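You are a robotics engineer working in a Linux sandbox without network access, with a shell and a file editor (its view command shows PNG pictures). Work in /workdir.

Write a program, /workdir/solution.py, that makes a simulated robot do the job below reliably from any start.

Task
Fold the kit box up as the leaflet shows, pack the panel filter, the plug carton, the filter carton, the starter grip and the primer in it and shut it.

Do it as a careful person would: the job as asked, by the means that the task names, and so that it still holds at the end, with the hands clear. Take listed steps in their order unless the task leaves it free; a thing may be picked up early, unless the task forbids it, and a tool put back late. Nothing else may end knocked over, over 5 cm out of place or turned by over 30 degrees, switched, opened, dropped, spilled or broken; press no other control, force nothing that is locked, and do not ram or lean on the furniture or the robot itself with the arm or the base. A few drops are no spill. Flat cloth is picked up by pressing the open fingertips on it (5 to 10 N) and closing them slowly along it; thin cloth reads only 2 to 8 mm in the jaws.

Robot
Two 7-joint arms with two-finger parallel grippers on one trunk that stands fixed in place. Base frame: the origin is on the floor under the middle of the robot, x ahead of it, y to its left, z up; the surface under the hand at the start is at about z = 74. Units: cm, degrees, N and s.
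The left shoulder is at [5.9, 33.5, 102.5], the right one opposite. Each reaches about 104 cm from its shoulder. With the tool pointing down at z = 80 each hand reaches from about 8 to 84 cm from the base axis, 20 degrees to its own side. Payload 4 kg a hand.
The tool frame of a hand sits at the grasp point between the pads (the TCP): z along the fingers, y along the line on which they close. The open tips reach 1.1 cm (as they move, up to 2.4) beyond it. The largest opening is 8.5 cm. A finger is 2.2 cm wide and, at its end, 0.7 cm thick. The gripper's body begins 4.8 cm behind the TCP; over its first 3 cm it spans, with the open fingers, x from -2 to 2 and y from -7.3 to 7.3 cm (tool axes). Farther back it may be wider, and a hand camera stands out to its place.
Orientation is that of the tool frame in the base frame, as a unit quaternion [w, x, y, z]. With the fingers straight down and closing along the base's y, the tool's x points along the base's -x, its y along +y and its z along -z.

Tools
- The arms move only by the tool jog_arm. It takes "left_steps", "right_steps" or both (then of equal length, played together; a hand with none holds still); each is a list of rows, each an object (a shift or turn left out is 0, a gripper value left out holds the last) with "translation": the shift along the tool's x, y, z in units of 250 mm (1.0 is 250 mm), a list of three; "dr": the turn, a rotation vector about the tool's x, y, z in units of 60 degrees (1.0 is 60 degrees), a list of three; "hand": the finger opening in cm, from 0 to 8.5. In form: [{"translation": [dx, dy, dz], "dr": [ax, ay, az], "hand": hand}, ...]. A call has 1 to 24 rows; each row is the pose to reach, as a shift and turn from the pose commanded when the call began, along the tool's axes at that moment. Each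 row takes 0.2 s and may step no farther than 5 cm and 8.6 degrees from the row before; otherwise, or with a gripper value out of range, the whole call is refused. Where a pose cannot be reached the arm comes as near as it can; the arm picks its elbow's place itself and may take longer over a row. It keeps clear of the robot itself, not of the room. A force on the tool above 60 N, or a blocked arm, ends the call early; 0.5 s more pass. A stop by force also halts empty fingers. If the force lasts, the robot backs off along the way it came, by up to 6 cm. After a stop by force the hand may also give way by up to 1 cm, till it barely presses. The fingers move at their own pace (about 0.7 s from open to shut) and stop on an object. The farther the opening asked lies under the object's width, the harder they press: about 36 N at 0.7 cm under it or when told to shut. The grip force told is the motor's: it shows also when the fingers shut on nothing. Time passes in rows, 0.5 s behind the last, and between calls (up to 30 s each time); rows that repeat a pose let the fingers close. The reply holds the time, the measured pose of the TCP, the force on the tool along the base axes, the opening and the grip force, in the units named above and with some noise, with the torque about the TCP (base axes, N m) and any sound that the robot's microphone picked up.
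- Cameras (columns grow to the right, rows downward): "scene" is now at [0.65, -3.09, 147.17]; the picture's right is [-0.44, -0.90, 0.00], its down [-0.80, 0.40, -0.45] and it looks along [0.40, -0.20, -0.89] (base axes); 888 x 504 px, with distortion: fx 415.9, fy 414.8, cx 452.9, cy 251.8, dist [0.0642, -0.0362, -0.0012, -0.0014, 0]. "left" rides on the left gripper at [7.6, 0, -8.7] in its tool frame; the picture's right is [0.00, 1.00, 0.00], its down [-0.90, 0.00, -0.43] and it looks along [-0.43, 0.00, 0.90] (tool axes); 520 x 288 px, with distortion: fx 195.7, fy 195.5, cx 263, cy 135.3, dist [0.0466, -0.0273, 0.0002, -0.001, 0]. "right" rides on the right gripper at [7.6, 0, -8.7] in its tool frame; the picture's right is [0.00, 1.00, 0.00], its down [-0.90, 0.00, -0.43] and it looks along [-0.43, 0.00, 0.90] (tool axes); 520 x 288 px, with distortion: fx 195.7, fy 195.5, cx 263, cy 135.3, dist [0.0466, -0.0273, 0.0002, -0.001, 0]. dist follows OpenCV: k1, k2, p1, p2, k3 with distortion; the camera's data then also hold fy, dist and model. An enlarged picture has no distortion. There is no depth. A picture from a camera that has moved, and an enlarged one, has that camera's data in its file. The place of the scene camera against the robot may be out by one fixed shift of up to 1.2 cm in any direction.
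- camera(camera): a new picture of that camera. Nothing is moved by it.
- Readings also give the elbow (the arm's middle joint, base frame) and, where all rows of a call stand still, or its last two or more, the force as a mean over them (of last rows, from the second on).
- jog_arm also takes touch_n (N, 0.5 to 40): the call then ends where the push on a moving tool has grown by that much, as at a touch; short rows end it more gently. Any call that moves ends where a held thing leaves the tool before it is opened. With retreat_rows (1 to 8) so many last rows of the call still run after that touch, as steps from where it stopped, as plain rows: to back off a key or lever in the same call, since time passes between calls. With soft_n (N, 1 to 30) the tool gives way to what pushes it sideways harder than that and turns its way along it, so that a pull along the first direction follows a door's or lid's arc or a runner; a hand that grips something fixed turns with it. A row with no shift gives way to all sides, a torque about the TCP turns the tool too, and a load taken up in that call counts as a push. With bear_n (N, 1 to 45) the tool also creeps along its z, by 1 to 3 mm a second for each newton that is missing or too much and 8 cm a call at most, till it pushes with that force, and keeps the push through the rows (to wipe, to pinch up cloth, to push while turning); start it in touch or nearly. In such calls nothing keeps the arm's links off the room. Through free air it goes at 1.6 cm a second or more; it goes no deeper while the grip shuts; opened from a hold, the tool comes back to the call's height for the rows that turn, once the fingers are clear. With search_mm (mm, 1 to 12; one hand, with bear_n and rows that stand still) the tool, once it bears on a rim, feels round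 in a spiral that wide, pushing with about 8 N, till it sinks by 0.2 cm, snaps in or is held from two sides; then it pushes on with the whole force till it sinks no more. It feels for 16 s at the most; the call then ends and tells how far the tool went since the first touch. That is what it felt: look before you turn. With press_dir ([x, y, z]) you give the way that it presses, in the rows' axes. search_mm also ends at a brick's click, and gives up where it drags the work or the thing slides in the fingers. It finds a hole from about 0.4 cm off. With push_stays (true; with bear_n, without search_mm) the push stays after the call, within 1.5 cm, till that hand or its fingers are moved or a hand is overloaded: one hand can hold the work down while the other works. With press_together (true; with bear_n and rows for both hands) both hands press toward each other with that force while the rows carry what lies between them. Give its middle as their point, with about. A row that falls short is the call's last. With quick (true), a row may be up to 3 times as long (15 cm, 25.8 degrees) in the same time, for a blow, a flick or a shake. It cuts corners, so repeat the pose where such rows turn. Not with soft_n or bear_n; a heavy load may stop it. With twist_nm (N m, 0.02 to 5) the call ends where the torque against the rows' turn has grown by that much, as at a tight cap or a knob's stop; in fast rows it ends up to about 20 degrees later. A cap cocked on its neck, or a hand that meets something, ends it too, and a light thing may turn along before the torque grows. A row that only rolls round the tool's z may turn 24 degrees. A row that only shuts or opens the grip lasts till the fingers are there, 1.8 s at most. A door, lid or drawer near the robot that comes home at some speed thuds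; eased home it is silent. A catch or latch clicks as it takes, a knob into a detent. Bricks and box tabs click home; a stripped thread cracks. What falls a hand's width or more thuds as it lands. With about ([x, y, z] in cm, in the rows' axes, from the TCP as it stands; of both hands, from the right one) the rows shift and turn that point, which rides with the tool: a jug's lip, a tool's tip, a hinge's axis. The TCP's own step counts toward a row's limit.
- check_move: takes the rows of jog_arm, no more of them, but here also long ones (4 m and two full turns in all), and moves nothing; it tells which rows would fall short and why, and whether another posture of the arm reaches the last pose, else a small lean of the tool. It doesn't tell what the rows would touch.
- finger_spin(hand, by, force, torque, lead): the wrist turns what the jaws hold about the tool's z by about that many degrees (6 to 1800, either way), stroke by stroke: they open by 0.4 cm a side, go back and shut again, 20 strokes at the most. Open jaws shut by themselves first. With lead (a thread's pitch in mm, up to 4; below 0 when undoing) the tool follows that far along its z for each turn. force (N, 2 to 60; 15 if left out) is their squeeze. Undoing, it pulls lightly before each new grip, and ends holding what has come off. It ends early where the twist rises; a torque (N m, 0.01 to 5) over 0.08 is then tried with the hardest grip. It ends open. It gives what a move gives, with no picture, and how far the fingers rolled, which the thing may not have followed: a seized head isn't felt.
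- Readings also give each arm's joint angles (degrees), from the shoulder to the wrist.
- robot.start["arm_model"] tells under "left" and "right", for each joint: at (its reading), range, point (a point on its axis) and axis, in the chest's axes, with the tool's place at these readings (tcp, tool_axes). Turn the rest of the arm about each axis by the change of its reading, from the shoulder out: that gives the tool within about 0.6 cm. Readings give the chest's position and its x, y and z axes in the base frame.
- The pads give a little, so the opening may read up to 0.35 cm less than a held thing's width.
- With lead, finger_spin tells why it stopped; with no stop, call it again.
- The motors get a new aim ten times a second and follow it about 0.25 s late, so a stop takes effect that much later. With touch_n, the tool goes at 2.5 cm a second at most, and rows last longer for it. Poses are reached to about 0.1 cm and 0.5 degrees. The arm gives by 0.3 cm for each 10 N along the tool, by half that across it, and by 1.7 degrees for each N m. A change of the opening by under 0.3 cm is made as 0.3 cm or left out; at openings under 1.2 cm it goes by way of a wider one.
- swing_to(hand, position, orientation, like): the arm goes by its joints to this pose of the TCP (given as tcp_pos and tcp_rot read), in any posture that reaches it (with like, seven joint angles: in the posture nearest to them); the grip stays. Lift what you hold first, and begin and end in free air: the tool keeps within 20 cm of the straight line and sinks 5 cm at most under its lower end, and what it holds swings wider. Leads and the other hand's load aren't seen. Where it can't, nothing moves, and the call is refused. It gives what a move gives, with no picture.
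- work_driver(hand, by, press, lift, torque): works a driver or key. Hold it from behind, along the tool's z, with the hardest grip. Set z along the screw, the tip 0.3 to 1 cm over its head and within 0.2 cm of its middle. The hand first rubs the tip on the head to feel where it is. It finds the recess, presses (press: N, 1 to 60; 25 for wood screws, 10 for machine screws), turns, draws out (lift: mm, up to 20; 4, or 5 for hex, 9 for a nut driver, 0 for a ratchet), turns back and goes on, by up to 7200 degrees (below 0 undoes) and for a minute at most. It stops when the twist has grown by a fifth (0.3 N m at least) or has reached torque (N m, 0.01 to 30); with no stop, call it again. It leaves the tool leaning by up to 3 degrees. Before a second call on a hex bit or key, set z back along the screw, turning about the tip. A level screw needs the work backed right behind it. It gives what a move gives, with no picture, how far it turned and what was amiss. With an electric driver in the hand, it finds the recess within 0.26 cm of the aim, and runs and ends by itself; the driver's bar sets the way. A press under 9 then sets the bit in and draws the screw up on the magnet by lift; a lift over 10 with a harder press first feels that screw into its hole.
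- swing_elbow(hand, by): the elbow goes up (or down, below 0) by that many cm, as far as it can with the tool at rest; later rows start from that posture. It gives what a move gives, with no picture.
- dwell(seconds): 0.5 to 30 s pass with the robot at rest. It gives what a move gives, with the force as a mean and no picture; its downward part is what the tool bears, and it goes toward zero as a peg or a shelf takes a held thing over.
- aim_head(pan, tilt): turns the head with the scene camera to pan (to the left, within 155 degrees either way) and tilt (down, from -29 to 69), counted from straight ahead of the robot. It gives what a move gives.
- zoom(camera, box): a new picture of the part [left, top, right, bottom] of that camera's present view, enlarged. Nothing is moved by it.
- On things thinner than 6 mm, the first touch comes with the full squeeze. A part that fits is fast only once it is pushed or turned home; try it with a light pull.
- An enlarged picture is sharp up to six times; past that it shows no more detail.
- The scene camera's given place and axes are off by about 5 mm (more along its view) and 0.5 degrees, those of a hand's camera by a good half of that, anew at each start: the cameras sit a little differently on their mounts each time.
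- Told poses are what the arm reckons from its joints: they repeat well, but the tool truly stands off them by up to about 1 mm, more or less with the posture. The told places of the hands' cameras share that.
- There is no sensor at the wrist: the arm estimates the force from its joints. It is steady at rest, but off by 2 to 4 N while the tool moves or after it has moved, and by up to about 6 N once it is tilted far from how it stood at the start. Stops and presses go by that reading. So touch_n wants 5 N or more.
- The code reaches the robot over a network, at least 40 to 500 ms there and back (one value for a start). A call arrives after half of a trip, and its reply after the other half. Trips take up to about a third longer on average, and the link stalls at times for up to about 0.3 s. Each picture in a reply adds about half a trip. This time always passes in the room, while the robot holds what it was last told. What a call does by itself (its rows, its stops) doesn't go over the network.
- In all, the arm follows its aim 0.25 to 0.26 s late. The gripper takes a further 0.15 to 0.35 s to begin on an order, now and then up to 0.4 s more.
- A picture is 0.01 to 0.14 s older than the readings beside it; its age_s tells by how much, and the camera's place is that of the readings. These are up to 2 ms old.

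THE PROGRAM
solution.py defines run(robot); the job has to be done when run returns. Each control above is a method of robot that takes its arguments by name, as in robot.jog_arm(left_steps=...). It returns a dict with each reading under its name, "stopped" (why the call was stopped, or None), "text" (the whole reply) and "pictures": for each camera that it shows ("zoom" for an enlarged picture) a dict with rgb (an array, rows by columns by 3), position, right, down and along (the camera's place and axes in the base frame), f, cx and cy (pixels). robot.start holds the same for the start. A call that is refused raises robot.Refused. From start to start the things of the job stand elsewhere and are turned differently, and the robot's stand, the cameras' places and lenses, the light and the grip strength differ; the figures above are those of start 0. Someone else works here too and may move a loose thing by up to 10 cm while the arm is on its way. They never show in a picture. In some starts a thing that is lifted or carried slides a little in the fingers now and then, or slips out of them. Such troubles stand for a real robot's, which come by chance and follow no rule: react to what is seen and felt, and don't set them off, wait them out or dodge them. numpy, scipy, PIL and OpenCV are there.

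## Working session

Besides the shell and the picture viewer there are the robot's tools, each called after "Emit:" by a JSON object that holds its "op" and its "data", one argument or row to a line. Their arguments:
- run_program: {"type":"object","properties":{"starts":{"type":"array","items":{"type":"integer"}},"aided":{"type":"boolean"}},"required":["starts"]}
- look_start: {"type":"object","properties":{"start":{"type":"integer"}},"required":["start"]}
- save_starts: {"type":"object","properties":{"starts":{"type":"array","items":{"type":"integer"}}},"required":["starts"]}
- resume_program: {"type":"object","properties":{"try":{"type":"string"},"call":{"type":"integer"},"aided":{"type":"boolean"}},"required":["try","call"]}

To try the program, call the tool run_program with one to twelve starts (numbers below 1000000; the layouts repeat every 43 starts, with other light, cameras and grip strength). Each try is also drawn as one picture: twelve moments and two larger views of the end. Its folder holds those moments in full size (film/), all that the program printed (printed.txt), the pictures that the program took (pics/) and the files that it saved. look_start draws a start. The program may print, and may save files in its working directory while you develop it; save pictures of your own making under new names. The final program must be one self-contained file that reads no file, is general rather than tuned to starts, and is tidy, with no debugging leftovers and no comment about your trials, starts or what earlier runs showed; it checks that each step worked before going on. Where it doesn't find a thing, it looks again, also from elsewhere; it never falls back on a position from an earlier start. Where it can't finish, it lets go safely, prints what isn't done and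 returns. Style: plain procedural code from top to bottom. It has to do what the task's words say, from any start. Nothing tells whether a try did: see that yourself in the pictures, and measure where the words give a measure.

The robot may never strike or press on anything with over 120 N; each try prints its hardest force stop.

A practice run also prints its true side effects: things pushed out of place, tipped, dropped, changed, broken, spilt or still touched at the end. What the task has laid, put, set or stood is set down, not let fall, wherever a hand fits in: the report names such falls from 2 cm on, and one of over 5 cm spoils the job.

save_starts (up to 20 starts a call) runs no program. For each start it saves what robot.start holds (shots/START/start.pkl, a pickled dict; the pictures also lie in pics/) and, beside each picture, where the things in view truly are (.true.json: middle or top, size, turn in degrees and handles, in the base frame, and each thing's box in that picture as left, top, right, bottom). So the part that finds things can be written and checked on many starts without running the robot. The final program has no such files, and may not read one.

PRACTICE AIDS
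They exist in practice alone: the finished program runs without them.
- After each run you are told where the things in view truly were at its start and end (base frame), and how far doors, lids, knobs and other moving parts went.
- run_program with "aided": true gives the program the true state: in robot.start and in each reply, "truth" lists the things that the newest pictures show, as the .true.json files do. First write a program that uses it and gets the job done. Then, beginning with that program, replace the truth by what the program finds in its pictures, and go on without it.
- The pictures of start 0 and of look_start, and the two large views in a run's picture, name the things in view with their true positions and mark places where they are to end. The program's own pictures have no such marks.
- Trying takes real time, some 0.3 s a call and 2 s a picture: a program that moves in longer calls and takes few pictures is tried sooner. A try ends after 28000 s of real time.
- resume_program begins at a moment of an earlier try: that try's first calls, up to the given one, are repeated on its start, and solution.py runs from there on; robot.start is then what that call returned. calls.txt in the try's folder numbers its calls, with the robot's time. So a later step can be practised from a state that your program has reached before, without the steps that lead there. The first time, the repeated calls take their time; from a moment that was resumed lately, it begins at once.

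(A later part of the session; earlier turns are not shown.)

Emit:
{"op": "run_program", "data": {
  "starts": [33,34,35,36,37,38,39,40,41,42]
}}

```text
start 33: the program ran to its end; ended at 955 s after 433 calls; force stops 0; side effects: none; picture: runs/089_start33/film.png
truly, at the start (base frame, cm): kit box middle [53.8, 1.5, 74.1], turned -47.0 degrees; panel filter middle [74.2, 33.2, 75.0], turned 154.0 degrees; kit box inside top [53.9, 1.6, 74.3], turned -47.0 degrees; plug carton middle [42.2, 26.3, 75.1], turned -88.0 degrees; filter carton middle [44.6, -30.2, 75.1], turned -112.0 degrees; starter grip middle [58.8, -23.4, 74.9], turned -14.0 degrees; primer middle [54.4, 36.1, 75.1], turned -92.0 degrees; kit box left back ear middle [52.6, 16.8, 74.1], turned to 0.0 degrees (shut 90.0, open 0.0); kit box left lid wing middle [60.2, 22.5, 74.1], turned to 0.0 degrees (shut 90.0, open 0.0); kit box left side middle [45.6, 10.4, 74.1], turned to 0.0 degrees (shut 90.0, open 0.0); kit box back wall middle [60.8, 8.0, 74.1], turned to -0.0 degrees (shut 90.0, open 0.0); kit box inner wall middle [42.7, -8.8, 74.1], turned to -0.0 degrees (shut 90.0, open 0.0); kit box lid middle [67.5, 14.2, 74.1], turned to 0.0 degrees (shut 90.0, open 0.0); kit box wall top middle [44.7, -7.0, 74.1], turned to -0.0 degrees (shut 90.0, open 0.0); kit box front wall middle [46.7, -5.1, 74.1], turned to -0.0 degrees (shut 90.0, open 0.0); kit box left front ear middle [38.4, 3.7, 74.1], turned to -0.0 degrees (shut 90.0, open 0.0)
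truly, at the end (base frame, cm): kit box middle [46.3, 6.2, 74.1], turned -84.0 degrees; panel filter middle [44.3, 11.1, 75.3], turned -174.0 degrees; kit box inside top [46.5, 6.2, 74.3], turned -84.0 degrees; plug carton middle [50.4, 2.9, 75.4], turned -83.0 degrees; filter carton middle [45.7, 0.3, 75.4], turned -173.0 degrees; starter grip middle [44.8, 5.2, 75.2], turned 7.0 degrees; primer middle [49.8, 11.6, 75.4], turned -83.0 degrees; kit box left side middle [45.2, 15.8, 76.6], turned to 89.5 degrees (shut 90.0, open 0.0); kit box right side middle [47.4, -3.4, 76.6], turned to 89.5 degrees (shut 90.0, open 0.0); kit box left lid wing middle [45.7, 15.4, 77.0], turned to 89.5 degrees (shut 90.0, open 0.0); kit box right lid wing middle [47.8, -2.9, 77.0], turned to 89.6 degrees (shut 90.0, open 0.0); kit box right front ear middle [40.2, -1.3, 76.6], turned to 89.6 degrees (shut 90.0, open 0.0); kit box left front ear middle [38.7, 12.1, 76.6], turned to 89.6 degrees (shut 90.0, open 0.0); kit box left back ear middle [52.3, 13.8, 76.6], turned to 89.8 degrees (shut 90.0, open 0.0); kit box right back ear middle [53.9, 0.1, 76.6], turned to 89.8 degrees (shut 90.0, open 0.0); kit box wall top middle [39.5, 5.4, 79.1], turned to 75.5 degrees (shut 90.0, open 0.0)
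truly, parts that move: kit box left back ear turns from 90 (shut) to 0 (open) degrees: 0 at the start, -45 to 156.5 on the way, 89.8 at the end; kit box left lid wing turns from 90 (shut) to 0 (open) degrees: 0 at the start, 0 to 169.5 on the way, 89.5 at the end; kit box left side turns from 90 (shut) to 0 (open) degrees: 0 at the start, 0 to 151.8 on the way, 89.5 at the end; kit box back wall turns from 90 (shut) to 0 (open) degrees: -0 at the start, -0.2 to 90.5 on the way, 87.1 at the end; kit box inner wall turns from 90 (shut) to 0 (open) degrees: -0 at the start, -0 to 143.1 on the way, 103.4 at the end; kit box lid turns from 90 (shut) to 0 (open) degrees: 0 at the start, 0 to 94 on the way, 94 at the end; kit box wall top turns from 90 (shut) to 0 (open) degrees: -0 at the start, -0 to 80 on the way, 75.5 at the end; kit box front wall turns from 90 (shut) to 0 (open) degrees: -0 at the start, -0.1 to 90.6 on the way, 89.6 at the end
The kit box is folded, packed and shut.

start 34: the program ran to its end; ended at 954 s after 448 calls; force stops 0; side effects: none; picture: runs/089_start34/film.png
truly, at the start (base frame, cm): kit box middle [46.0, 1.3, 74.1], turned -82.0 degrees; panel filter middle [35.2, 32.0, 75.0], turned -105.0 degrees; kit box inside top [46.1, 1.4, 74.3], turned -82.0 degrees; plug carton middle [49.7, 23.0, 75.1], turned 57.0 degrees; filter carton middle [52.4, -16.3, 75.1], turned -165.0 degrees; starter grip middle [31.7, -31.4, 74.9], turned -131.0 degrees; primer middle [46.7, 43.3, 75.1], turned -64.0 degrees; kit box right back ear middle [57.1, -9.3, 74.1], turned to 0.0 degrees (shut 90.0, open 0.0); kit box right side middle [47.7, -10.7, 74.1], turned to 0.0 degrees (shut 90.0, open 0.0); kit box back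 wall middle [55.5, 2.7, 74.1], turned to -0.0 degrees (shut 90.0, open 0.0); kit box right lid wing middle [66.4, -7.0, 74.1], turned to 0.0 degrees (shut 90.0, open 0.0); kit box right front ear middle [38.0, -12.0, 74.1], turned to -0.0 degrees (shut 90.0, open 0.0); kit box lid middle [64.5, 3.9, 74.1], turned to 0.0 degrees (shut 90.0, open 0.0); kit box front wall middle [36.4, 0.0, 74.1], turned to -0.0 degrees (shut 90.0, open 0.0); kit box wall top middle [33.7, -0.4, 74.1], turned to -0.0 degrees (shut 90.0, open 0.0); kit box inner wall middle [31.0, -0.8, 74.1], turned to -0.0 degrees (shut 90.0, open 0.0)
truly, at the end (base frame, cm): kit box middle [45.4, 14.0, 74.1], turned -83.0 degrees; panel filter middle [43.6, 18.8, 75.3], turned 7.0 degrees; kit box inside top [45.5, 14.0, 74.3], turned -83.0 degrees; plug carton middle [49.6, 10.6, 75.4], turned -84.0 degrees; filter carton middle [44.8, 7.9, 75.4], turned -173.0 degrees; starter grip middle [44.3, 13.0, 75.2], turned -173.0 degrees; primer middle [48.8, 19.3, 75.4], turned -58.0 degrees; kit box left side middle [44.2, 23.6, 76.6], turned to 89.5 degrees (shut 90.0, open 0.0); kit box right side middle [46.5, 4.4, 76.6], turned to 89.5 degrees (shut 90.0, open 0.0); kit box left lid wing middle [44.8, 23.0, 77.0], turned to 95.4 degrees (shut 90.0, open 0.0); kit box right lid wing middle [46.9, 4.9, 77.0], turned to 89.9 degrees (shut 90.0, open 0.0); kit box right front ear middle [39.4, 6.5, 76.6], turned to 89.6 degrees (shut 90.0, open 0.0); kit box left back ear middle [51.3, 21.7, 76.6], turned to 89.8 degrees (shut 90.0, open 0.0); kit box right back ear middle [53.0, 7.9, 76.6], turned to 89.8 degrees (shut 90.0, open 0.0); kit box wall top middle [38.6, 13.2, 79.1], turned to 77.0 degrees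 (shut 90.0, open 0.0); kit box lid middle [46.1, 14.1, 78.9], turned to 93.9 degrees (shut 90.0, open 0.0)
truly, parts that move: kit box right back ear turns from 90 (shut) to 0 (open) degrees: 0 at the start, -36.1 to 157 on the way, 89.8 at the end; kit box right side turns from 90 (shut) to 0 (open) degrees: 0 at the start, 0 to 149.4 on the way, 89.5 at the end; kit box back wall turns from 90 (shut) to 0 (open) degrees: -0 at the start, -0.2 to 90.5 on the way, 86.5 at the end; kit box right lid wing turns from 90 (shut) to 0 (open) degrees: 0 at the start, 0 to 170 on the way, 89.9 at the end; kit box right front ear turns from 90 (shut) to 0 (open) degrees: -0 at the start, -36.2 to 158.8 on the way, 89.6 at the end; kit box lid turns from 90 (shut) to 0 (open) degrees: 0 at the start, 0 to 93.9 on the way, 93.9 at the end; kit box front wall turns from 90 (shut) to 0 (open) degrees: -0 at the start, -0.1 to 91.4 on the way, 89.6 at the end; kit box wall top turns from 90 (shut) to 0 (open) degrees: -0 at the start, -0.1 to 80.6 on the way, 77 at the end
Trouble on the way to pack the panel filter: the panel filter slipped out of the hand.
The kit box is folded, packed and shut.

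start 35: the program ran to its end; ended at 795 s after 413 calls; force stops 0; side effects: none; picture: runs/089_start35/film.png
truly, at the start (base frame, cm): kit box middle [51.2, -3.9, 74.1], turned -68.0 degrees; panel filter middle [59.3, 24.1, 75.0], turned 155.0 degrees; kit box inside top [51.3, -3.8, 74.3], turned -68.0 degrees; plug carton middle [37.8, 16.2, 75.1], turned -161.0 degrees; filter carton middle [57.4, -36.5, 75.1], turned -8.0 degrees; starter grip middle [54.8, -26.1, 74.9], turned -1.0 degrees; primer middle [39.7, 23.6, 75.1], turned -150.0 degrees; kit box right front ear middle [46.8, -18.8, 74.1], turned to -0.0 degrees (shut 90.0, open 0.0); kit box right side middle [55.8, -15.1, 74.1], turned to 0.0 degrees (shut 90.0, open 0.0); kit box front wall middle [42.3, -7.5, 74.1], turned to -0.0 degrees (shut 90.0, open 0.0); kit box wall top middle [39.7, -8.6, 74.1], turned to -0.0 degrees (shut 90.0, open 0.0); kit box inner wall middle [37.2, -9.7, 74.1], turned to -0.0 degrees (shut 90.0, open 0.0); kit box right back ear middle [64.7, -11.4, 74.1], turned to 0.0 degrees (shut 90.0, open 0.0); kit box left side middle [46.6, 7.3, 74.1], turned to 0.0 degrees (shut 90.0, open 0.0); kit box left back ear middle [55.4, 11.0, 74.1], turned to 0.0 degrees (shut 90.0, open 0.0); kit box left front ear middle [37.6, 3.6, 74.1], turned to -0.0 degrees (shut 90.0, open 0.0)
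truly, at the end (base frame, cm): kit box middle [46.2, -4.1, 74.1], turned -97.0 degrees; kit box inside top [46.4, -4.2, 74.3], turned -97.0 degrees; kit box right side middle [45.1, -13.7, 76.6], turned to 89.4 degrees (shut 90.0, open 0.0); kit box left side middle [47.3, 5.5, 76.6], turned to 89.4 degrees (shut 90.0, open 0.0); kit box right lid wing middle [45.6, -13.4, 77.1], turned to 89.1 degrees (shut 90.0, open 0.0); kit box left lid wing middle [47.7, 5.0, 77.1], turned to 89.4 degrees (shut 90.0, open 0.0); kit box left front ear middle [40.2, 3.4, 76.6], turned to 89.6 degrees (shut 90.0, open 0.0); kit box right front ear middle [38.6, -10.1, 76.6], turned to 89.6 degrees (shut 90.0, open 0.0); kit box right back ear middle [52.2, -11.8, 76.6], turned to 89.8 degrees (shut 90.0, open 0.0); kit box left back ear middle [53.8, 2.0, 76.6], turned to 89.8 degrees (shut 90.0, open 0.0); kit box wall top middle [39.4, -3.3, 79.2], turned to 73.5 degrees (shut 90.0, open 0.0); kit box lid middle [46.9, -4.2, 78.9], turned to 93.4 degrees (shut 90.0, open 0.0); kit box inner wall middle [39.8, -3.4, 76.8], turned to 105.3 degrees (shut 90.0, open 0.0); kit box lid flap middle [40.2, -3.4, 76.8], turned to 86.3 degrees (shut 90.0, open 0.0); kit box front wall middle [39.1, -3.3, 76.6], turned to 89.7 degrees (shut 90.0, open 0.0); kit box back wall middle [53.4, -5.0, 76.6], turned to 87.5 degrees (shut 90.0, open 0.0)
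truly, parts that move: kit box right front ear turns from 90 (shut) to 0 (open) degrees: -0 at the start, -35.2 to 157.6 on the way, 89.6 at the end; kit box right side turns from 90 (shut) to 0 (open) degrees: 0 at the start, 0 to 149.1 on the way, 89.4 at the end; kit box front wall turns from 90 (shut) to 0 (open) degrees: -0 at the start, -0 to 91.1 on the way, 89.7 at the end; kit box wall top turns from 90 (shut) to 0 (open) degrees: -0 at the start, -0 to 79.8 on the way, 73.5 at the end; kit box inner wall turns from 90 (shut) to 0 (open) degrees: -0 at the start, -0 to 142.3 on the way, 105.3 at the end; kit box right back ear turns from 90 (shut) to 0 (open) degrees: 0 at the start, -35.2 to 156 on the way, 89.8 at the end; kit box left side turns from 90 (shut) to 0 (open) degrees: 0 at the start, 0 to 151.9 on the way, 89.4 at the end; kit box left back ear turns from 90 (shut) to 0 (open) degrees: 0 at the start, -45.4 to 155.4 on the way, 89.8 at the end
The kit box is folded, packed and shut.

start 36: the program ran to its end; ended at 1001 s after 450 calls; force stops 0; side effects: none; picture: runs/089_start36/film.png
truly, at the start (base frame, cm): kit box middle [39.2, 7.4, 74.1], turned -107.0 degrees; panel filter middle [52.8, 27.4, 75.0], turned 150.0 degrees; kit box inside top [39.3, 7.3, 74.3], turned -107.0 degrees; plug carton middle [26.3, 34.1, 75.1], turned 49.0 degrees; filter carton middle [48.3, -17.2, 75.1], turned 58.0 degrees; starter grip middle [40.9, -18.6, 74.9], turned 97.0 degrees; primer middle [61.8, 19.6, 75.1], turned 133.0 degrees; kit box right lid wing middle [54.0, -8.9, 74.1], turned to 0.0 degrees (shut 90.0, open 0.0); kit box right back ear middle [44.7, -7.1, 74.1], turned to 0.0 degrees (shut 90.0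, open 0.0); kit box lid middle [57.1, 1.7, 74.1], turned to -0.0 degrees (shut 90.0, open 0.0); kit box back wall middle [48.4, 4.5, 74.1], turned to -0.0 degrees (shut 90.0, open 0.0); kit box lid flap middle [65.3, -0.8, 74.1], turned to 0.0 degrees (shut 90.0, open 0.0); kit box right side middle [35.6, -4.2, 74.1], turned to 0.0 degrees (shut 90.0, open 0.0); kit box left lid wing middle [60.6, 12.2, 74.1], turned to 0.0 degrees (shut 90.0, open 0.0); kit box left back ear middle [51.9, 16.0, 74.1], turned to 0.0 degrees (shut 90.0, open 0.0); kit box right front ear middle [26.3, -1.3, 74.1], turned to -0.0 degrees (shut 90.0, open 0.0)
truly, at the end (base frame, cm): kit box middle [44.2, 5.9, 74.1], turned -78.0 degrees; panel filter middle [41.7, 10.4, 75.3], turned -168.0 degrees; kit box inside top [44.4, 5.9, 74.3], turned -78.0 degrees; plug carton middle [48.5, 2.9, 75.4], turned -78.0 degrees; filter carton middle [44.1, -0.1, 75.4], turned 12.0 degrees; starter grip middle [43.0, 4.8, 75.2], turned 12.0 degrees; primer middle [47.0, 11.7, 75.4], turned 139.0 degrees; kit box left side middle [42.1, 15.3, 76.6], turned to 89.6 degrees (shut 90.0, open 0.0); kit box right side middle [46.3, -3.6, 76.6], turned to 89.6 degrees (shut 90.0, open 0.0); kit box left lid wing middle [42.7, 14.8, 77.0], turned to 96.5 degrees (shut 90.0, open 0.0); kit box right lid wing middle [46.6, -3.0, 77.0], turned to 90.3 degrees (shut 90.0, open 0.0); kit box right front ear middle [39.0, -2.2, 76.6], turned to 89.6 degrees (shut 90.0, open 0.0); kit box left front ear middle [36.1, 11.0, 76.6], turned to 89.6 degrees (shut 90.0, open 0.0); kit box left back ear middle [49.4, 14.1, 76.6], turned to 89.8 degrees (shut 90.0, open 0.0); kit box right back ear middle [52.4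, 0.6, 76.6], turned to 89.8 degrees (shut 90.0, open 0.0); kit box wall top middle [37.5, 4.4, 79.1], turned to 76.6 degrees (shut 90.0, open 0.0)
truly, parts that move: kit box right lid wing turns from 90 (shut) to 0 (open) degrees: 0 at the start, 0 to 170.7 on the way, 90.3 at the end; kit box right back ear turns from 90 (shut) to 0 (open) degrees: 0 at the start, -40.3 to 158.1 on the way, 89.8 at the end; kit box lid turns from 90 (shut) to 0 (open) degrees: -0 at the start, -0 to 94.3 on the way, 94.3 at the end; kit box back wall turns from 90 (shut) to 0 (open) degrees: -0 at the start, -0 to 90.5 on the way, 87.7 at the end; kit box lid flap turns from 90 (shut) to 0 (open) degrees: 0 at the start, 0 to 105.3 on the way, 85.4 at the end; kit box right side turns from 90 (shut) to 0 (open) degrees: 0 at the start, 0 to 150.4 on the way, 89.6 at the end; kit box left lid wing turns from 90 (shut) to 0 (open) degrees: 0 at the start, 0 to 172 on the way, 96.5 at the end; kit box left back ear turns from 90 (shut) to 0 (open) degrees: 0 at the start, -47.2 to 154.4 on the way, 89.8 at the end
The kit box is folded, packed and shut.

start 37: the program ran to its end; ended at 873 s after 442 calls; force stops 0; side effects: none; picture: runs/089_start37/film.png
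truly, at the start (base frame, cm): kit box middle [48.1, 3.9, 74.1], turned -82.0 degrees; panel filter middle [55.7, 38.0, 75.0], turned 112.0 degrees; kit box inside top [48.3, 3.9, 74.3], turned -82.0 degrees; plug carton middle [62.4, 26.4, 75.1], turned 23.0 degrees; filter carton middle [55.5, -28.3, 75.1], turned 127.0 degrees; starter grip middle [33.1, -11.4, 74.9], turned -99.0 degrees; primer middle [52.5, 23.9, 75.1], turned 143.0 degrees; kit box left back ear middle [56.0, 17.1, 74.1], turned to 0.0 degrees (shut 90.0, open 0.0); kit box left side middle [46.5, 15.9, 74.1], turned to 0.0 degrees (shut 90.0, open 0.0); kit box left lid wing middle [65.5, 17.3, 74.1], turned to 0.0 degrees (shut 90.0, open 0.0); kit box right front ear middle [40.0, -9.4, 74.1], turned to -0.0 degrees (shut 90.0, open 0.0); kit box right side middle [49.7, -8.1, 74.1], turned to 0.0 degrees (shut 90.0, open 0.0); kit box left front ear middle [36.8, 14.6, 74.1], turned to -0.0 degrees (shut 90.0, open 0.0); kit box right back ear middle [59.2, -6.9, 74.1], turned to 0.0 degrees (shut 90.0, open 0.0); kit box front wall middle [38.5, 2.6, 74.1], turned to -0.0 degrees (shut 90.0, open 0.0); kit box wall top middle [35.8, 2.3, 74.1], turned to -0.0 degrees (shut 90.0, open 0.0)
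truly, at the end (base frame, cm): kit box middle [43.2, 4.1, 74.1], turned -77.0 degrees; panel filter middle [40.9, 8.7, 75.3], turned -167.0 degrees; kit box inside top [43.4, 4.1, 74.3], turned -77.0 degrees; plug carton middle [47.8, 1.2, 75.4], turned -77.0 degrees; filter carton middle [43.2, -1.9, 75.4], turned 13.0 degrees; starter grip middle [42.3, 2.8, 75.2], turned -167.0 degrees; primer middle [46.1, 9.8, 75.4], turned 156.0 degrees; kit box left side middle [41.1, 13.5, 76.6], turned to 89.6 degrees (shut 90.0, open 0.0); kit box left lid wing middle [41.6, 13.2, 77.0], turned to 90.1 degrees (shut 90.0, open 0.0); kit box right side middle [45.4, -5.3, 76.6], turned to 89.6 degrees (shut 90.0, open 0.0); kit box right lid wing middle [45.7, -4.8, 77.0], turned to 89.2 degrees (shut 90.0, open 0.0); kit box right front ear middle [38.1, -4.0, 76.6], turned to 89.6 degrees (shut 90.0, open 0.0); kit box left front ear middle [35.0, 9.1, 76.6], turned to 89.6 degrees (shut 90.0, open 0.0); kit box left back ear middle [48.3, 12.4, 76.6], turned to 89.8 degrees (shut 90.0, open 0.0); kit box right back ear middle [51.4, -1.1, 76.6], turned to 89.8 degrees (shut 90.0, open 0.0); kit box wall top middle [36.5, 2.6, 79.1], turned to 77.1 degrees (shut 90.0, open 0.0)
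truly, parts that move: kit box left back ear turns from 90 (shut) to 0 (open) degrees: 0 at the start, -43.6 to 155.8 on the way, 89.8 at the end; kit box left side turns from 90 (shut) to 0 (open) degrees: 0 at the start, 0 to 151.4 on the way, 89.6 at the end; kit box left lid wing turns from 90 (shut) to 0 (open) degrees: 0 at the start, 0 to 172 on the way, 90.1 at the end; kit box right front ear turns from 90 (shut) to 0 (open) degrees: -0 at the start, -36.7 to 158.3 on the way, 89.6 at the end; kit box right side turns from 90 (shut) to 0 (open) degrees: 0 at the start, 0 to 149.5 on the way, 89.6 at the end; kit box left front ear turns from 90 (shut) to 0 (open) degrees: -0 at the start, -43.7 to 158 on the way, 89.6 at the end; kit box right back ear turns from 90 (shut) to 0 (open) degrees: 0 at the start, -36.6 to 157 on the way, 89.8 at the end; kit box front wall turns from 90 (shut) to 0 (open) degrees: -0 at the start, -0.1 to 91.1 on the way, 89.6 at the end
Trouble on the way to pack the starter grip: the starter grip is not in the hand.
The kit box is folded, packed and shut.

start 38: the program ran to its end; ended at 1126 s after 490 calls; force stops 0; side effects: none; picture: runs/089_start38/film.png
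truly, at the start (base frame, cm): kit box middle [56.3, 4.2, 74.1], turned -112.0 degrees; panel filter middle [62.4, 26.2, 75.0], turned -148.0 degrees; kit box inside top [56.4, 4.1, 74.3], turned -112.0 degrees; plug carton middle [44.8, 31.6, 75.1], turned 69.0 degrees; filter carton middle [57.4, -27.5, 75.1], turned 147.0 degrees; starter grip middle [53.5, -17.7, 74.9], turned -42.0 degrees; primer middle [79.0, 28.9, 75.1], turned 7.0 degrees; kit box left front ear middle [51.8, 19.1, 74.1], turned to -0.0 degrees (shut 90.0, open 0.0); kit box left side middle [60.8, 15.4, 74.1], turned to 0.0 degrees (shut 90.0, open 0.0); kit box right front ear middle [42.7, -3.3, 74.1], turned to -0.0 degrees (shut 90.0, open 0.0); kit box right side middle [51.7, -7.0, 74.1], turned to 0.0 degrees (shut 90.0, open 0.0); kit box wall top middle [44.8, 8.9, 74.1], turned to -0.0 degrees (shut 90.0, open 0.0); kit box inner wall middle [42.2, 9.9, 74.1], turned to -0.0 degrees (shut 90.0, open 0.0); kit box front wall middle [47.3, 7.8, 74.1], turned to -0.0 degrees (shut 90.0, open 0.0); kit box right back ear middle [60.6, -10.6, 74.1], turned to 0.0 degrees (shut 90.0, open 0.0); kit box left back ear middle [69.7, 11.8, 74.1], turned to 0.0 degrees (shut 90.0, open 0.0)
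truly, at the end (base frame, cm): kit box middle [55.6, 3.7, 74.2], turned -91.0 degrees; panel filter middle [62.4, 26.2, 75.0], turned -148.0 degrees; kit box inside top [55.8, 3.7, 74.3], turned -91.0 degrees; plug carton middle [44.8, 31.6, 75.1], turned 69.0 degrees; filter carton middle [57.4, -27.5, 75.1], turned 147.0 degrees; starter grip middle [53.5, -17.7, 74.9], turned -42.0 degrees; primer middle [79.0, 28.9, 75.1], turned 7.0 degrees
truly, parts that move: kit box left front ear turns from 90 (shut) to 0 (open) degrees: -0 at the start, -32.1 to 158.5 on the way, 83.4 at the end; kit box left side turns from 90 (shut) to 0 (open) degrees: 0 at the start, 0 to 148.2 on the way, 82.3 at the end; kit box right front ear turns from 90 (shut) to 0 (open) degrees: -0 at the start, -32.8 to 157.8 on the way, 82.5 at the end; kit box right side turns from 90 (shut) to 0 (open) degrees: 0 at the start, 0 to 148.4 on the way, 77.5 at the end; kit box wall top turns from 90 (shut) to 0 (open) degrees: -0 at the start, -0.1 to -0 on the way, -0 at the end; kit box inner wall turns from 90 (shut) to 0 (open) degrees: -0 at the start, -0 to -0 on the way, 0 at the end; kit box front wall turns from 90 (shut) to 0 (open) degrees: -0 at the start, -0 to -0 on the way, 0 at the end; kit box right back ear turns from 90 (shut) to 0 (open) degrees: 0 at the start, -32.7 to 155.3 on the way, 80.6 at the end
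Trouble on the way to roll the front wall in: the inner wall does not stay up.
Trouble on the way to roll the front wall in: the inner wall does not stay up.
Trouble on the way to roll the front wall in: the inner wall does not stay up.
Trouble on the way to roll the front wall in: the inner wall does not stay up.
Trouble on the way to roll the front wall in: the inner wall does not stay up.
Not done: roll the front wall in; fold the back wall; fold the wings and the flap; set the tray down; pack the panel filter; pack the plug carton; pack the filter carton; pack the starter grip; pack the primer; shut the lid.

start 39: the program ran to its end; ended at 944 s after 438 calls; force stops 0; side effects: none; picture: runs/089_start39/film.png
truly, at the start (base frame, cm): kit box middle [50.0, -1.4, 74.1], turned -92.0 degrees; panel filter middle [47.2, 23.3, 75.0], turned -122.0 degrees; kit box inside top [50.2, -1.4, 74.3], turned -92.0 degrees; plug carton middle [41.8, 36.6, 75.1], turned 174.0 degrees; filter carton middle [44.0, -32.1, 75.1], turned 58.0 degrees; starter grip middle [57.5, -23.9, 74.9], turned -74.0 degrees; primer middle [60.6, 18.7, 75.1], turned -96.0 degrees; kit box right side middle [49.7, -13.5, 74.1], turned to 0.0 degrees (shut 90.0, open 0.0); kit box right back ear middle [59.2, -13.7, 74.1], turned to 0.0 degrees (shut 90.0, open 0.0); kit box right front ear middle [39.9, -13.2, 74.1], turned to -0.0 degrees (shut 90.0, open 0.0); kit box left front ear middle [40.6, 11.0, 74.1], turned to -0.0 degrees (shut 90.0, open 0.0); kit box right lid wing middle [68.7, -13.0, 74.1], turned to 0.0 degrees (shut 90.0, open 0.0); kit box left side middle [50.4, 10.8, 74.1], turned to 0.0 degrees (shut 90.0, open 0.0); kit box back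 wall middle [59.6, -1.7, 74.1], turned to -0.0 degrees (shut 90.0, open 0.0); kit box front wall middle [40.4, -1.1, 74.1], turned to -0.0 degrees (shut 90.0, open 0.0); kit box wall top middle [37.6, -1.0, 74.1], turned to -0.0 degrees (shut 90.0, open 0.0)
truly, at the end (base frame, cm): kit box middle [46.2, -4.2, 74.1], turned -96.0 degrees; kit box inside top [46.4, -4.2, 74.3], turned -96.0 degrees; kit box right side middle [45.2, -13.8, 76.6], turned to 89.7 degrees (shut 90.0, open 0.0); kit box right lid wing middle [45.7, -13.4, 76.9], turned to 90.0 degrees (shut 90.0, open 0.0); kit box left side middle [47.2, 5.5, 76.6], turned to 89.7 degrees (shut 90.0, open 0.0); kit box left lid wing middle [47.7, 4.9, 76.9], turned to 90.1 degrees (shut 90.0, open 0.0); kit box right front ear middle [38.7, -10.1, 76.6], turned to 89.6 degrees (shut 90.0, open 0.0); kit box left front ear middle [40.1, 3.3, 76.6], turned to 89.6 degrees (shut 90.0, open 0.0); kit box right back ear middle [52.3, -11.8, 76.6], turned to 89.7 degrees (shut 90.0, open 0.0); kit box left back ear middle [53.7, 2.0, 76.6], turned to 89.7 degrees (shut 90.0, open 0.0); kit box wall top middle [39.4, -3.4, 79.1], turned to 74.8 degrees (shut 90.0, open 0.0); kit box lid middle [46.9, -4.2, 78.7], turned to 95.1 degrees (shut 90.0, open 0.0); kit box inner wall middle [39.8, -3.5, 76.8], turned to 104.0 degrees (shut 90.0, open 0.0); kit box front wall middle [39.1, -3.4, 76.6], turned to 89.6 degrees (shut 90.0, open 0.0); kit box lid flap middle [40.2, -3.5, 76.4], turned to 84.7 degrees (shut 90.0, open 0.0); kit box back wall middle [53.4, -4.9, 76.6], turned to 87.6 degrees (shut 90.0, open 0.0)
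truly, parts that move: kit box right side turns from 90 (shut) to 0 (open) degrees: 0 at the start, 0 to 151.8 on the way, 89.7 at the end; kit box right back ear turns from 90 (shut) to 0 (open) degrees: 0 at the start, -44.8 to 156.1 on the way, 89.7 at the end; kit box right front ear turns from 90 (shut) to 0 (open) degrees: -0 at the start, -44.9 to 158.1 on the way, 89.6 at the end; kit box left front ear turns from 90 (shut) to 0 (open) degrees: -0 at the start, -38.4 to 157.3 on the way, 89.6 at the end; kit box right lid wing turns from 90 (shut) to 0 (open) degrees: 0 at the start, 0 to 170.6 on the way, 90 at the end; kit box left side turns from 90 (shut) to 0 (open) degrees: 0 at the start, 0 to 150 on the way, 89.7 at the end; kit box back wall turns from 90 (shut) to 0 (open) degrees: -0 at the start, -0.2 to 90.5 on the way, 87.6 at the end; kit box front wall turns from 90 (shut) to 0 (open) degrees: -0 at the start, -0 to 90.7 on the way, 89.6 at the end
Trouble on the way to pack the plug carton: the plug carton is not in the hand.
The kit box is folded, packed and shut.

start 40: the program ran to its end; ended at 825 s after 411 calls; force stops 0; side effects: none; picture: runs/089_start40/film.png
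truly, at the start (base frame, cm): kit box middle [42.3, -1.2, 74.1], turned -95.0 degrees; panel filter middle [52.2, 26.7, 75.0], turned -52.0 degrees; kit box inside top [42.5, -1.2, 74.3], turned -95.0 degrees; plug carton middle [74.5, 20.0, 75.1], turned -10.0 degrees; filter carton middle [63.8, -25.9, 75.1], turned -174.0 degrees; starter grip middle [44.0, -23.7, 74.9], turned -28.0 degrees; primer middle [50.4, 18.7, 75.1], turned 143.0 degrees; kit box right back ear middle [50.9, -14.0, 74.1], turned to 0.0 degrees (shut 90.0, open 0.0); kit box left back ear middle [52.8, 10.1, 74.1], turned to 0.0 degrees (shut 90.0, open 0.0); kit box right lid wing middle [60.4, -13.7, 74.1], turned to 0.0 degrees (shut 90.0, open 0.0); kit box right side middle [41.4, -13.2, 74.1], turned to 0.0 degrees (shut 90.0, open 0.0); kit box left side middle [43.3, 10.9, 74.1], turned to 0.0 degrees (shut 90.0, open 0.0); kit box left lid wing middle [62.2, 8.3, 74.1], turned to 0.0 degrees (shut 90.0, open 0.0); kit box back wall middle [51.9, -1.9, 74.1], turned to -0.0 degrees (shut 90.0, open 0.0); kit box left front ear middle [33.6, 11.7, 74.1], turned to -0.0 degrees (shut 90.0, open 0.0); kit box lid middle [61.0, -2.6, 74.1], turned to -0.0 degrees (shut 90.0, open 0.0)
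truly, at the end (base frame, cm): kit box inside top [43.6, -3.9, 74.3], turned -103.0 degrees; kit box right side middle [41.3, -13.3, 76.6], turned to 89.7 degrees (shut 90.0, open 0.0); kit box right lid wing middle [41.9, -13.0, 76.9], turned to 89.8 degrees (shut 90.0, open 0.0); kit box left side middle [45.7, 5.5, 76.6], turned to 89.7 degrees (shut 90.0, open 0.0); kit box left lid wing middle [46.1, 5.0, 76.9], turned to 89.1 degrees (shut 90.0, open 0.0); kit box right front ear middle [35.3, -8.9, 76.6], turned to 89.6 degrees (shut 90.0, open 0.0); kit box right back ear middle [48.6, -12.2, 76.6], turned to 89.8 degrees (shut 90.0, open 0.0); kit box left back ear middle [51.7, 1.3, 76.6], turned to 89.8 degrees (shut 90.0, open 0.0); kit box wall top middle [36.8, -2.3, 79.1], turned to 76.1 degrees (shut 90.0, open 0.0); kit box lid middle [44.2, -4.1, 78.7], turned to 95.2 degrees (shut 90.0, open 0.0); kit box inner wall middle [37.2, -2.4, 76.8], turned to 102.8 degrees (shut 90.0, open 0.0); kit box front wall middle [36.5, -2.3, 76.6], turned to 89.6 degrees (shut 90.0, open 0.0); kit box lid flap middle [37.6, -2.5, 76.4], turned to 84.5 degrees (shut 90.0, open 0.0); kit box back wall middle [50.6, -5.6, 76.6], turned to 87.6 degrees (shut 90.0, open 0.0)
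truly, parts that move: kit box right back ear turns from 90 (shut) to 0 (open) degrees: 0 at the start, -37.8 to 155.6 on the way, 89.8 at the end; kit box left back ear turns from 90 (shut) to 0 (open) degrees: 0 at the start, -50.6 to 154.9 on the way, 89.8 at the end; kit box right lid wing turns from 90 (shut) to 0 (open) degrees: 0 at the start, 0 to 171.9 on the way, 89.8 at the end; kit box right side turns from 90 (shut) to 0 (open) degrees: 0 at the start, 0 to 149.8 on the way, 89.7 at the end; kit box left side turns from 90 (shut) to 0 (open) degrees: 0 at the start, 0 to 153.5 on the way, 89.7 at the end; kit box left lid wing turns from 90 (shut) to 0 (open) degrees: 0 at the start, 0 to 170.2 on the way, 89.1 at the end; kit box back wall turns from 90 (shut) to 0 (open) degrees: -0 at the start, -0.1 to 90.5 on the way, 87.6 at the end; kit box left front ear turns from 90 (shut) to 0 (open) degrees: -0 at the start, -50.6 to 158.2 on the way, 89.6 at the end
The kit box is folded, packed and shut.

start 41: the program ran to its end; ended at 844 s after 429 calls; force stops 0; side effects: none; picture: runs/089_start41/film.png
truly, at the start (base frame, cm): kit box middle [49.4, 0.1, 74.1], turned -127.0 degrees; panel filter middle [51.9, 25.1, 75.0], turned 31.0 degrees; kit box inside top [49.6, 0.0, 74.3], turned -127.0 degrees; plug carton middle [32.4, 18.9, 75.1], turned -67.0 degrees; filter carton middle [44.3, -31.5, 75.1], turned -64.0 degrees; starter grip middle [55.5, -34.9, 74.9], turned 107.0 degrees; primer middle [62.6, 16.3, 75.1], turned 129.0 degrees; kit box right back ear middle [49.8, -15.3, 74.1], turned to 0.0 degrees (shut 90.0, open 0.0); kit box right lid wing middle [58.0, -20.2, 74.1], turned to 0.0 degrees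 (shut 90.0, open 0.0); kit box right side middle [42.2, -9.6, 74.1], turned to 0.0 degrees (shut 90.0, open 0.0); kit box back wall middle [57.1, -5.7, 74.1], turned to -0.0 degrees (shut 90.0, open 0.0); kit box lid middle [64.4, -11.1, 74.1], turned to -0.0 degrees (shut 90.0, open 0.0); kit box left front ear middle [48.9, 15.6, 74.1], turned to -0.0 degrees (shut 90.0, open 0.0); kit box inner wall middle [37.3, 9.2, 74.1], turned to -0.0 degrees (shut 90.0, open 0.0); kit box wall top middle [39.5, 7.6, 74.1], turned to -0.0 degrees (shut 90.0, open 0.0); kit box lid flap middle [71.3, -16.3, 74.1], turned to 0.0 degrees (shut 90.0, open 0.0)
truly, at the end (base frame, cm): kit box middle [44.1, -4.0, 74.1], turned -102.0 degrees; kit box inside top [44.3, -4.1, 74.3], turned -102.0 degrees; kit box right side middle [42.1, -13.5, 76.6], turned to 89.4 degrees (shut 90.0, open 0.0); kit box right lid wing middle [42.6, -13.1, 77.0], turned to 89.2 degrees (shut 90.0, open 0.0); kit box left side middle [46.2, 5.4, 76.6], turned to 89.4 degrees (shut 90.0, open 0.0); kit box left lid wing middle [46.5, 4.9, 77.0], turned to 89.3 degrees (shut 90.0, open 0.0); kit box left front ear middle [38.9, 4.0, 76.6], turned to 89.6 degrees (shut 90.0, open 0.0); kit box right front ear middle [36.0, -9.2, 76.6], turned to 89.6 degrees (shut 90.0, open 0.0); kit box right back ear middle [49.3, -12.2, 76.6], turned to 89.8 degrees (shut 90.0, open 0.0); kit box left back ear middle [52.3, 1.3, 76.6], turned to 89.8 degrees (shut 90.0, open 0.0); kit box wall top middle [37.4, -2.6, 79.2], turned to 73.1 degrees (shut 90.0, open 0.0); kit box lid middle [44.8, -4.2, 78.9], turned to 93.7 degrees (shut 90.0, open 0.0); kit box inner wall middle [37.8, -2.6, 76.8], turned to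 105.7 degrees (shut 90.0, open 0.0); kit box lid flap middle [38.2, -2.7, 76.7], turned to 86.0 degrees (shut 90.0, open 0.0); kit box front wall middle [37.1, -2.5, 76.6], turned to 89.7 degrees (shut 90.0, open 0.0); kit box back wall middle [51.2, -5.6, 76.6], turned to 87.5 degrees (shut 90.0, open 0.0)
truly, parts that move: kit box right back ear turns from 90 (shut) to 0 (open) degrees: 0 at the start, -38.1 to 157.3 on the way, 89.8 at the end; kit box right lid wing turns from 90 (shut) to 0 (open) degrees: 0 at the start, 0 to 170.1 on the way, 89.2 at the end; kit box right side turns from 90 (shut) to 0 (open) degrees: 0 at the start, 0 to 149.9 on the way, 89.4 at the end; kit box back wall turns from 90 (shut) to 0 (open) degrees: -0 at the start, -0 to 90.5 on the way, 87.5 at the end; kit box lid turns from 90 (shut) to 0 (open) degrees: -0 at the start, -0 to 93.7 on the way, 93.7 at the end; kit box left front ear turns from 90 (shut) to 0 (open) degrees: -0 at the start, -32.4 to 157.6 on the way, 89.6 at the end; kit box inner wall turns from 90 (shut) to 0 (open) degrees: -0 at the start, -0 to 142.6 on the way, 105.7 at the end; kit box wall top turns from 90 (shut) to 0 (open) degrees: -0 at the start, -0 to 79.9 on the way, 73.1 at the end
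Trouble on the way to pack the panel filter: the panel filter slipped out of the hand.
The kit box is folded, packed and shut.

start 42: the program ran to its end; ended at 181 s after 75 calls; force stops 0; side effects: none; picture: runs/089_start42/film.png
truly, at the start (base frame, cm): kit box middle [45.9, 0.7, 74.1], turned -118.0 degrees; panel filter middle [55.8, 18.7, 75.0], turned -2.0 degrees; kit box inside top [46.1, 0.6, 74.3], turned -118.0 degrees; plug carton middle [30.7, 21.0, 75.1], turned 179.0 degrees; filter carton middle [47.6, -28.9, 75.1], turned 9.0 degrees; starter grip middle [27.9, -33.9, 74.9], turned 103.0 degrees; primer middle [51.2, 26.3, 75.1], turned -18.0 degrees; kit box right back ear middle [48.6, -14.5, 74.1], turned to 0.0 degrees (shut 90.0, open 0.0); kit box right lid wing middle [57.5, -18.1, 74.1], turned to 0.0 degrees (shut 90.0, open 0.0); kit box left front ear middle [43.1, 16.0, 74.1], turned to -0.0 degrees (shut 90.0, open 0.0); kit box left side middle [51.7, 11.3, 74.1], turned to 0.0 degrees (shut 90.0, open 0.0); kit box right side middle [40.2, -10.0, 74.1], turned to 0.0 degrees (shut 90.0, open 0.0); kit box left back ear middle [60.1, 6.8, 74.1], turned to 0.0 degrees (shut 90.0, open 0.0); kit box back wall middle [54.4, -3.9, 74.1], turned to -0.0 degrees (shut 90.0, open 0.0); kit box lid middle [62.4, -8.2, 74.1], turned to 0.0 degrees (shut 90.0, open 0.0); kit box front wall middle [37.4, 5.2, 74.1], turned to -0.0 degrees (shut 90.0, open 0.0)
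truly, at the end (base frame, cm): kit box middle [45.9, 0.7, 74.1], turned -118.0 degrees; panel filter middle [55.8, 18.7, 75.0], turned -2.0 degrees; kit box inside top [46.1, 0.6, 74.3], turned -118.0 degrees; plug carton middle [30.7, 21.0, 75.1], turned 179.0 degrees; filter carton middle [47.6, -28.9, 75.1], turned 9.0 degrees; starter grip middle [27.9, -33.9, 74.9], turned 103.0 degrees; primer middle [51.2, 26.3, 75.1], turned -18.0 degrees; leaflet middle [81.2, -44.7, 87.3], turned -106.0 degrees; kit box left front ear middle [43.1, 16.0, 74.1], turned to -0.0 degrees (shut 90.0, open 0.0); kit box right lid wing middle [57.5, -18.1, 74.1], turned to 0.0 degrees (shut 90.0, open 0.0); kit box right back ear middle [48.6, -14.5, 74.1], turned to 0.0 degrees (shut 90.0, open 0.0)
truly, parts that move: kit box right back ear turns from 90 (shut) to 0 (open) degrees: 0 at the start, 0 to 0 on the way, 0 at the end; kit box right lid wing turns from 90 (shut) to 0 (open) degrees: 0 at the start, 0 to 0 on the way, 0 at the end; kit box left front ear turns from 90 (shut) to 0 (open) degrees: -0 at the start, -0 to -0 on the way, -0 at the end; kit box left side turns from 90 (shut) to 0 (open) degrees: 0 at the start, 0 to 0 on the way, 0 at the end; kit box right side turns from 90 (shut) to 0 (open) degrees: 0 at the start, 0 to 0 on the way, 0 at the end; kit box left back ear turns from 90 (shut) to 0 (open) degrees: 0 at the start, 0 to 0 on the way, 0 at the end; kit box back wall turns from 90 (shut) to 0 (open) degrees: -0 at the start, -0 to -0 on the way, -0 at the end; kit box lid turns from 90 (shut) to 0 (open) degrees: 0 at the start, 0 to 0 on the way, 0 at the end
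Trouble on the way to find the blank and the parts: the pictures of the blank do not agree.
Trouble on the way to find the blank and the parts: the pictures of the blank do not agree.
Trouble on the way to find the blank and the parts: the pictures of the blank do not agree.
Trouble on the way to find the blank and the parts: the pictures of the blank do not agree.
Trouble on the way to find the blank and the parts: the pictures of the blank do not agree.
Not done: find the blank and the parts; fold the sides up; fold the ears in; roll the front wall in; fold the back wall; fold the wings and the flap; set the tray down; pack the panel filter; pack the plug carton; pack the filter carton; pack the starter grip; pack the primer; shut the lid.
```

View /workdir/runs/089_start42/film.png

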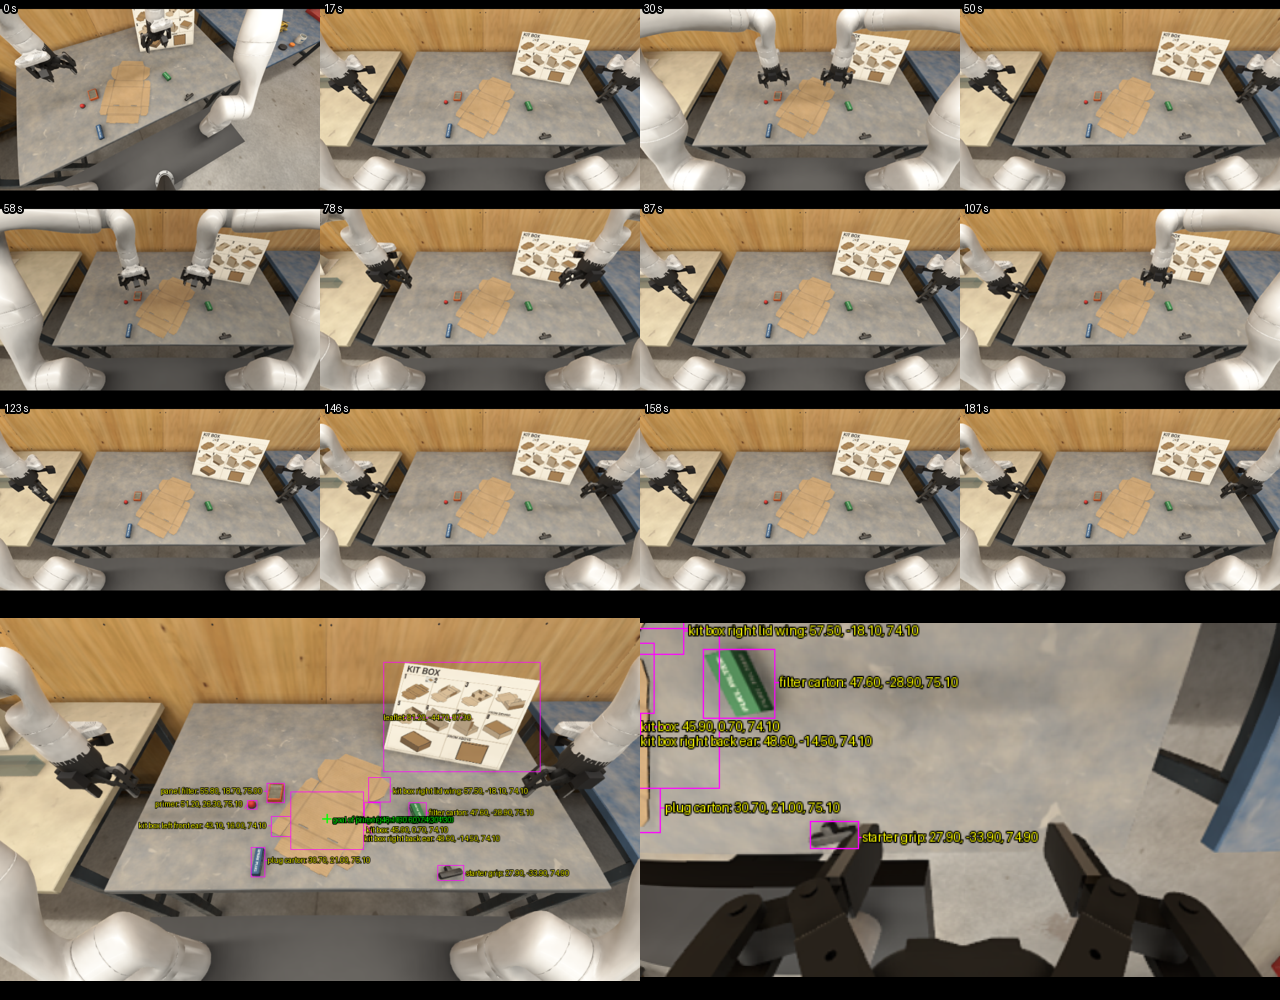

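```bash
cd /workdir; ls runs/089_start42/pics | head -40; head -18 runs/089_start42/calls.txt | cut -c1-160; echo; sed -n 140,185p runs/089_start38/calls.txt | cut -c1-150
```

```text
000_left.json
000_left.png
000_right.json
000_right.png
000_scene.json
000_scene.png
007_scene.json
007_scene.png
008_zoom.json
008_zoom.png
011_left.json
011_left.png
012_right.json
012_right.png
016_left.json
016_left.png
017_right.json
017_right.png
027_scene.json
027_scene.png
028_zoom.json
028_zoom.png
031_left.json
031_left.png
032_right.json
032_right.png
036_left.json
036_left.png
037_right.json
037_right.png
047_scene.json
047_scene.png
048_zoom.json
048_zoom.png
051_left.json
051_left.png
052_right.json
052_right.png
056_left.json
056_left.png
1 2.4 s jog_arm
2 9.0 s swing_to
3 15.0 s swing_to
4 16.6 s aim_head
5 17.0 s camera
6 18.0 s zoom
7 23.1 s jog_arm
8 23.4 s camera
9 23.9 s camera
10 29.7 s jog_arm
11 31.1 s jog_arm
12 31.4 s camera
13 31.9 s camera
14 36.8 s jog_arm
15 40.3 s jog_arm
16 42.4 s jog_arm
17 46.4 s swing_to
18 50.5 s swing_to

140 340.0 s jog_arm
141 342.3 s jog_arm
142 343.9 s jog_arm
143 346.5 s jog_arm
144 347.0 s zoom
145 350.2 s jog_arm
146 350.7 s camera
147 353.1 s zoom
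148 358.3 s jog_arm
149 358.8 s zoom
150 361.2 s jog_arm
151 363.1 s jog_arm
152 364.9 s jog_arm
153 366.5 s jog_arm
154 368.0 s jog_arm
155 368.4 s zoom
156 373.0 s jog_arm
157 374.3 s jog_arm
158 376.5 s jog_arm
159 377.9 s jog_arm
160 379.7 s jog_arm
161 384.3 s jog_arm
162 385.9 s jog_arm
163 386.5 s camera
164 389.9 s jog_arm
165 390.3 s zoom
166 394.1 s jog_arm
167 395.5 s jog_arm
168 397.6 s jog_arm
169 399.0 s jog_arm
170 400.8 s jog_arm
171 405.6 s jog_arm
172 407.9 s jog_arm
173 408.5 s camera
174 411.8 s jog_arm
175 412.2 s zoom
176 416.2 s jog_arm
177 417.5 s jog_arm
178 419.7 s jog_arm
179 421.0 s jog_arm
180 422.7 s jog_arm
181 427.5 s jog_arm
182 429.0 s jog_arm
183 429.5 s camera
184 432.9 s jog_arm
185 433.4 s zoom
```

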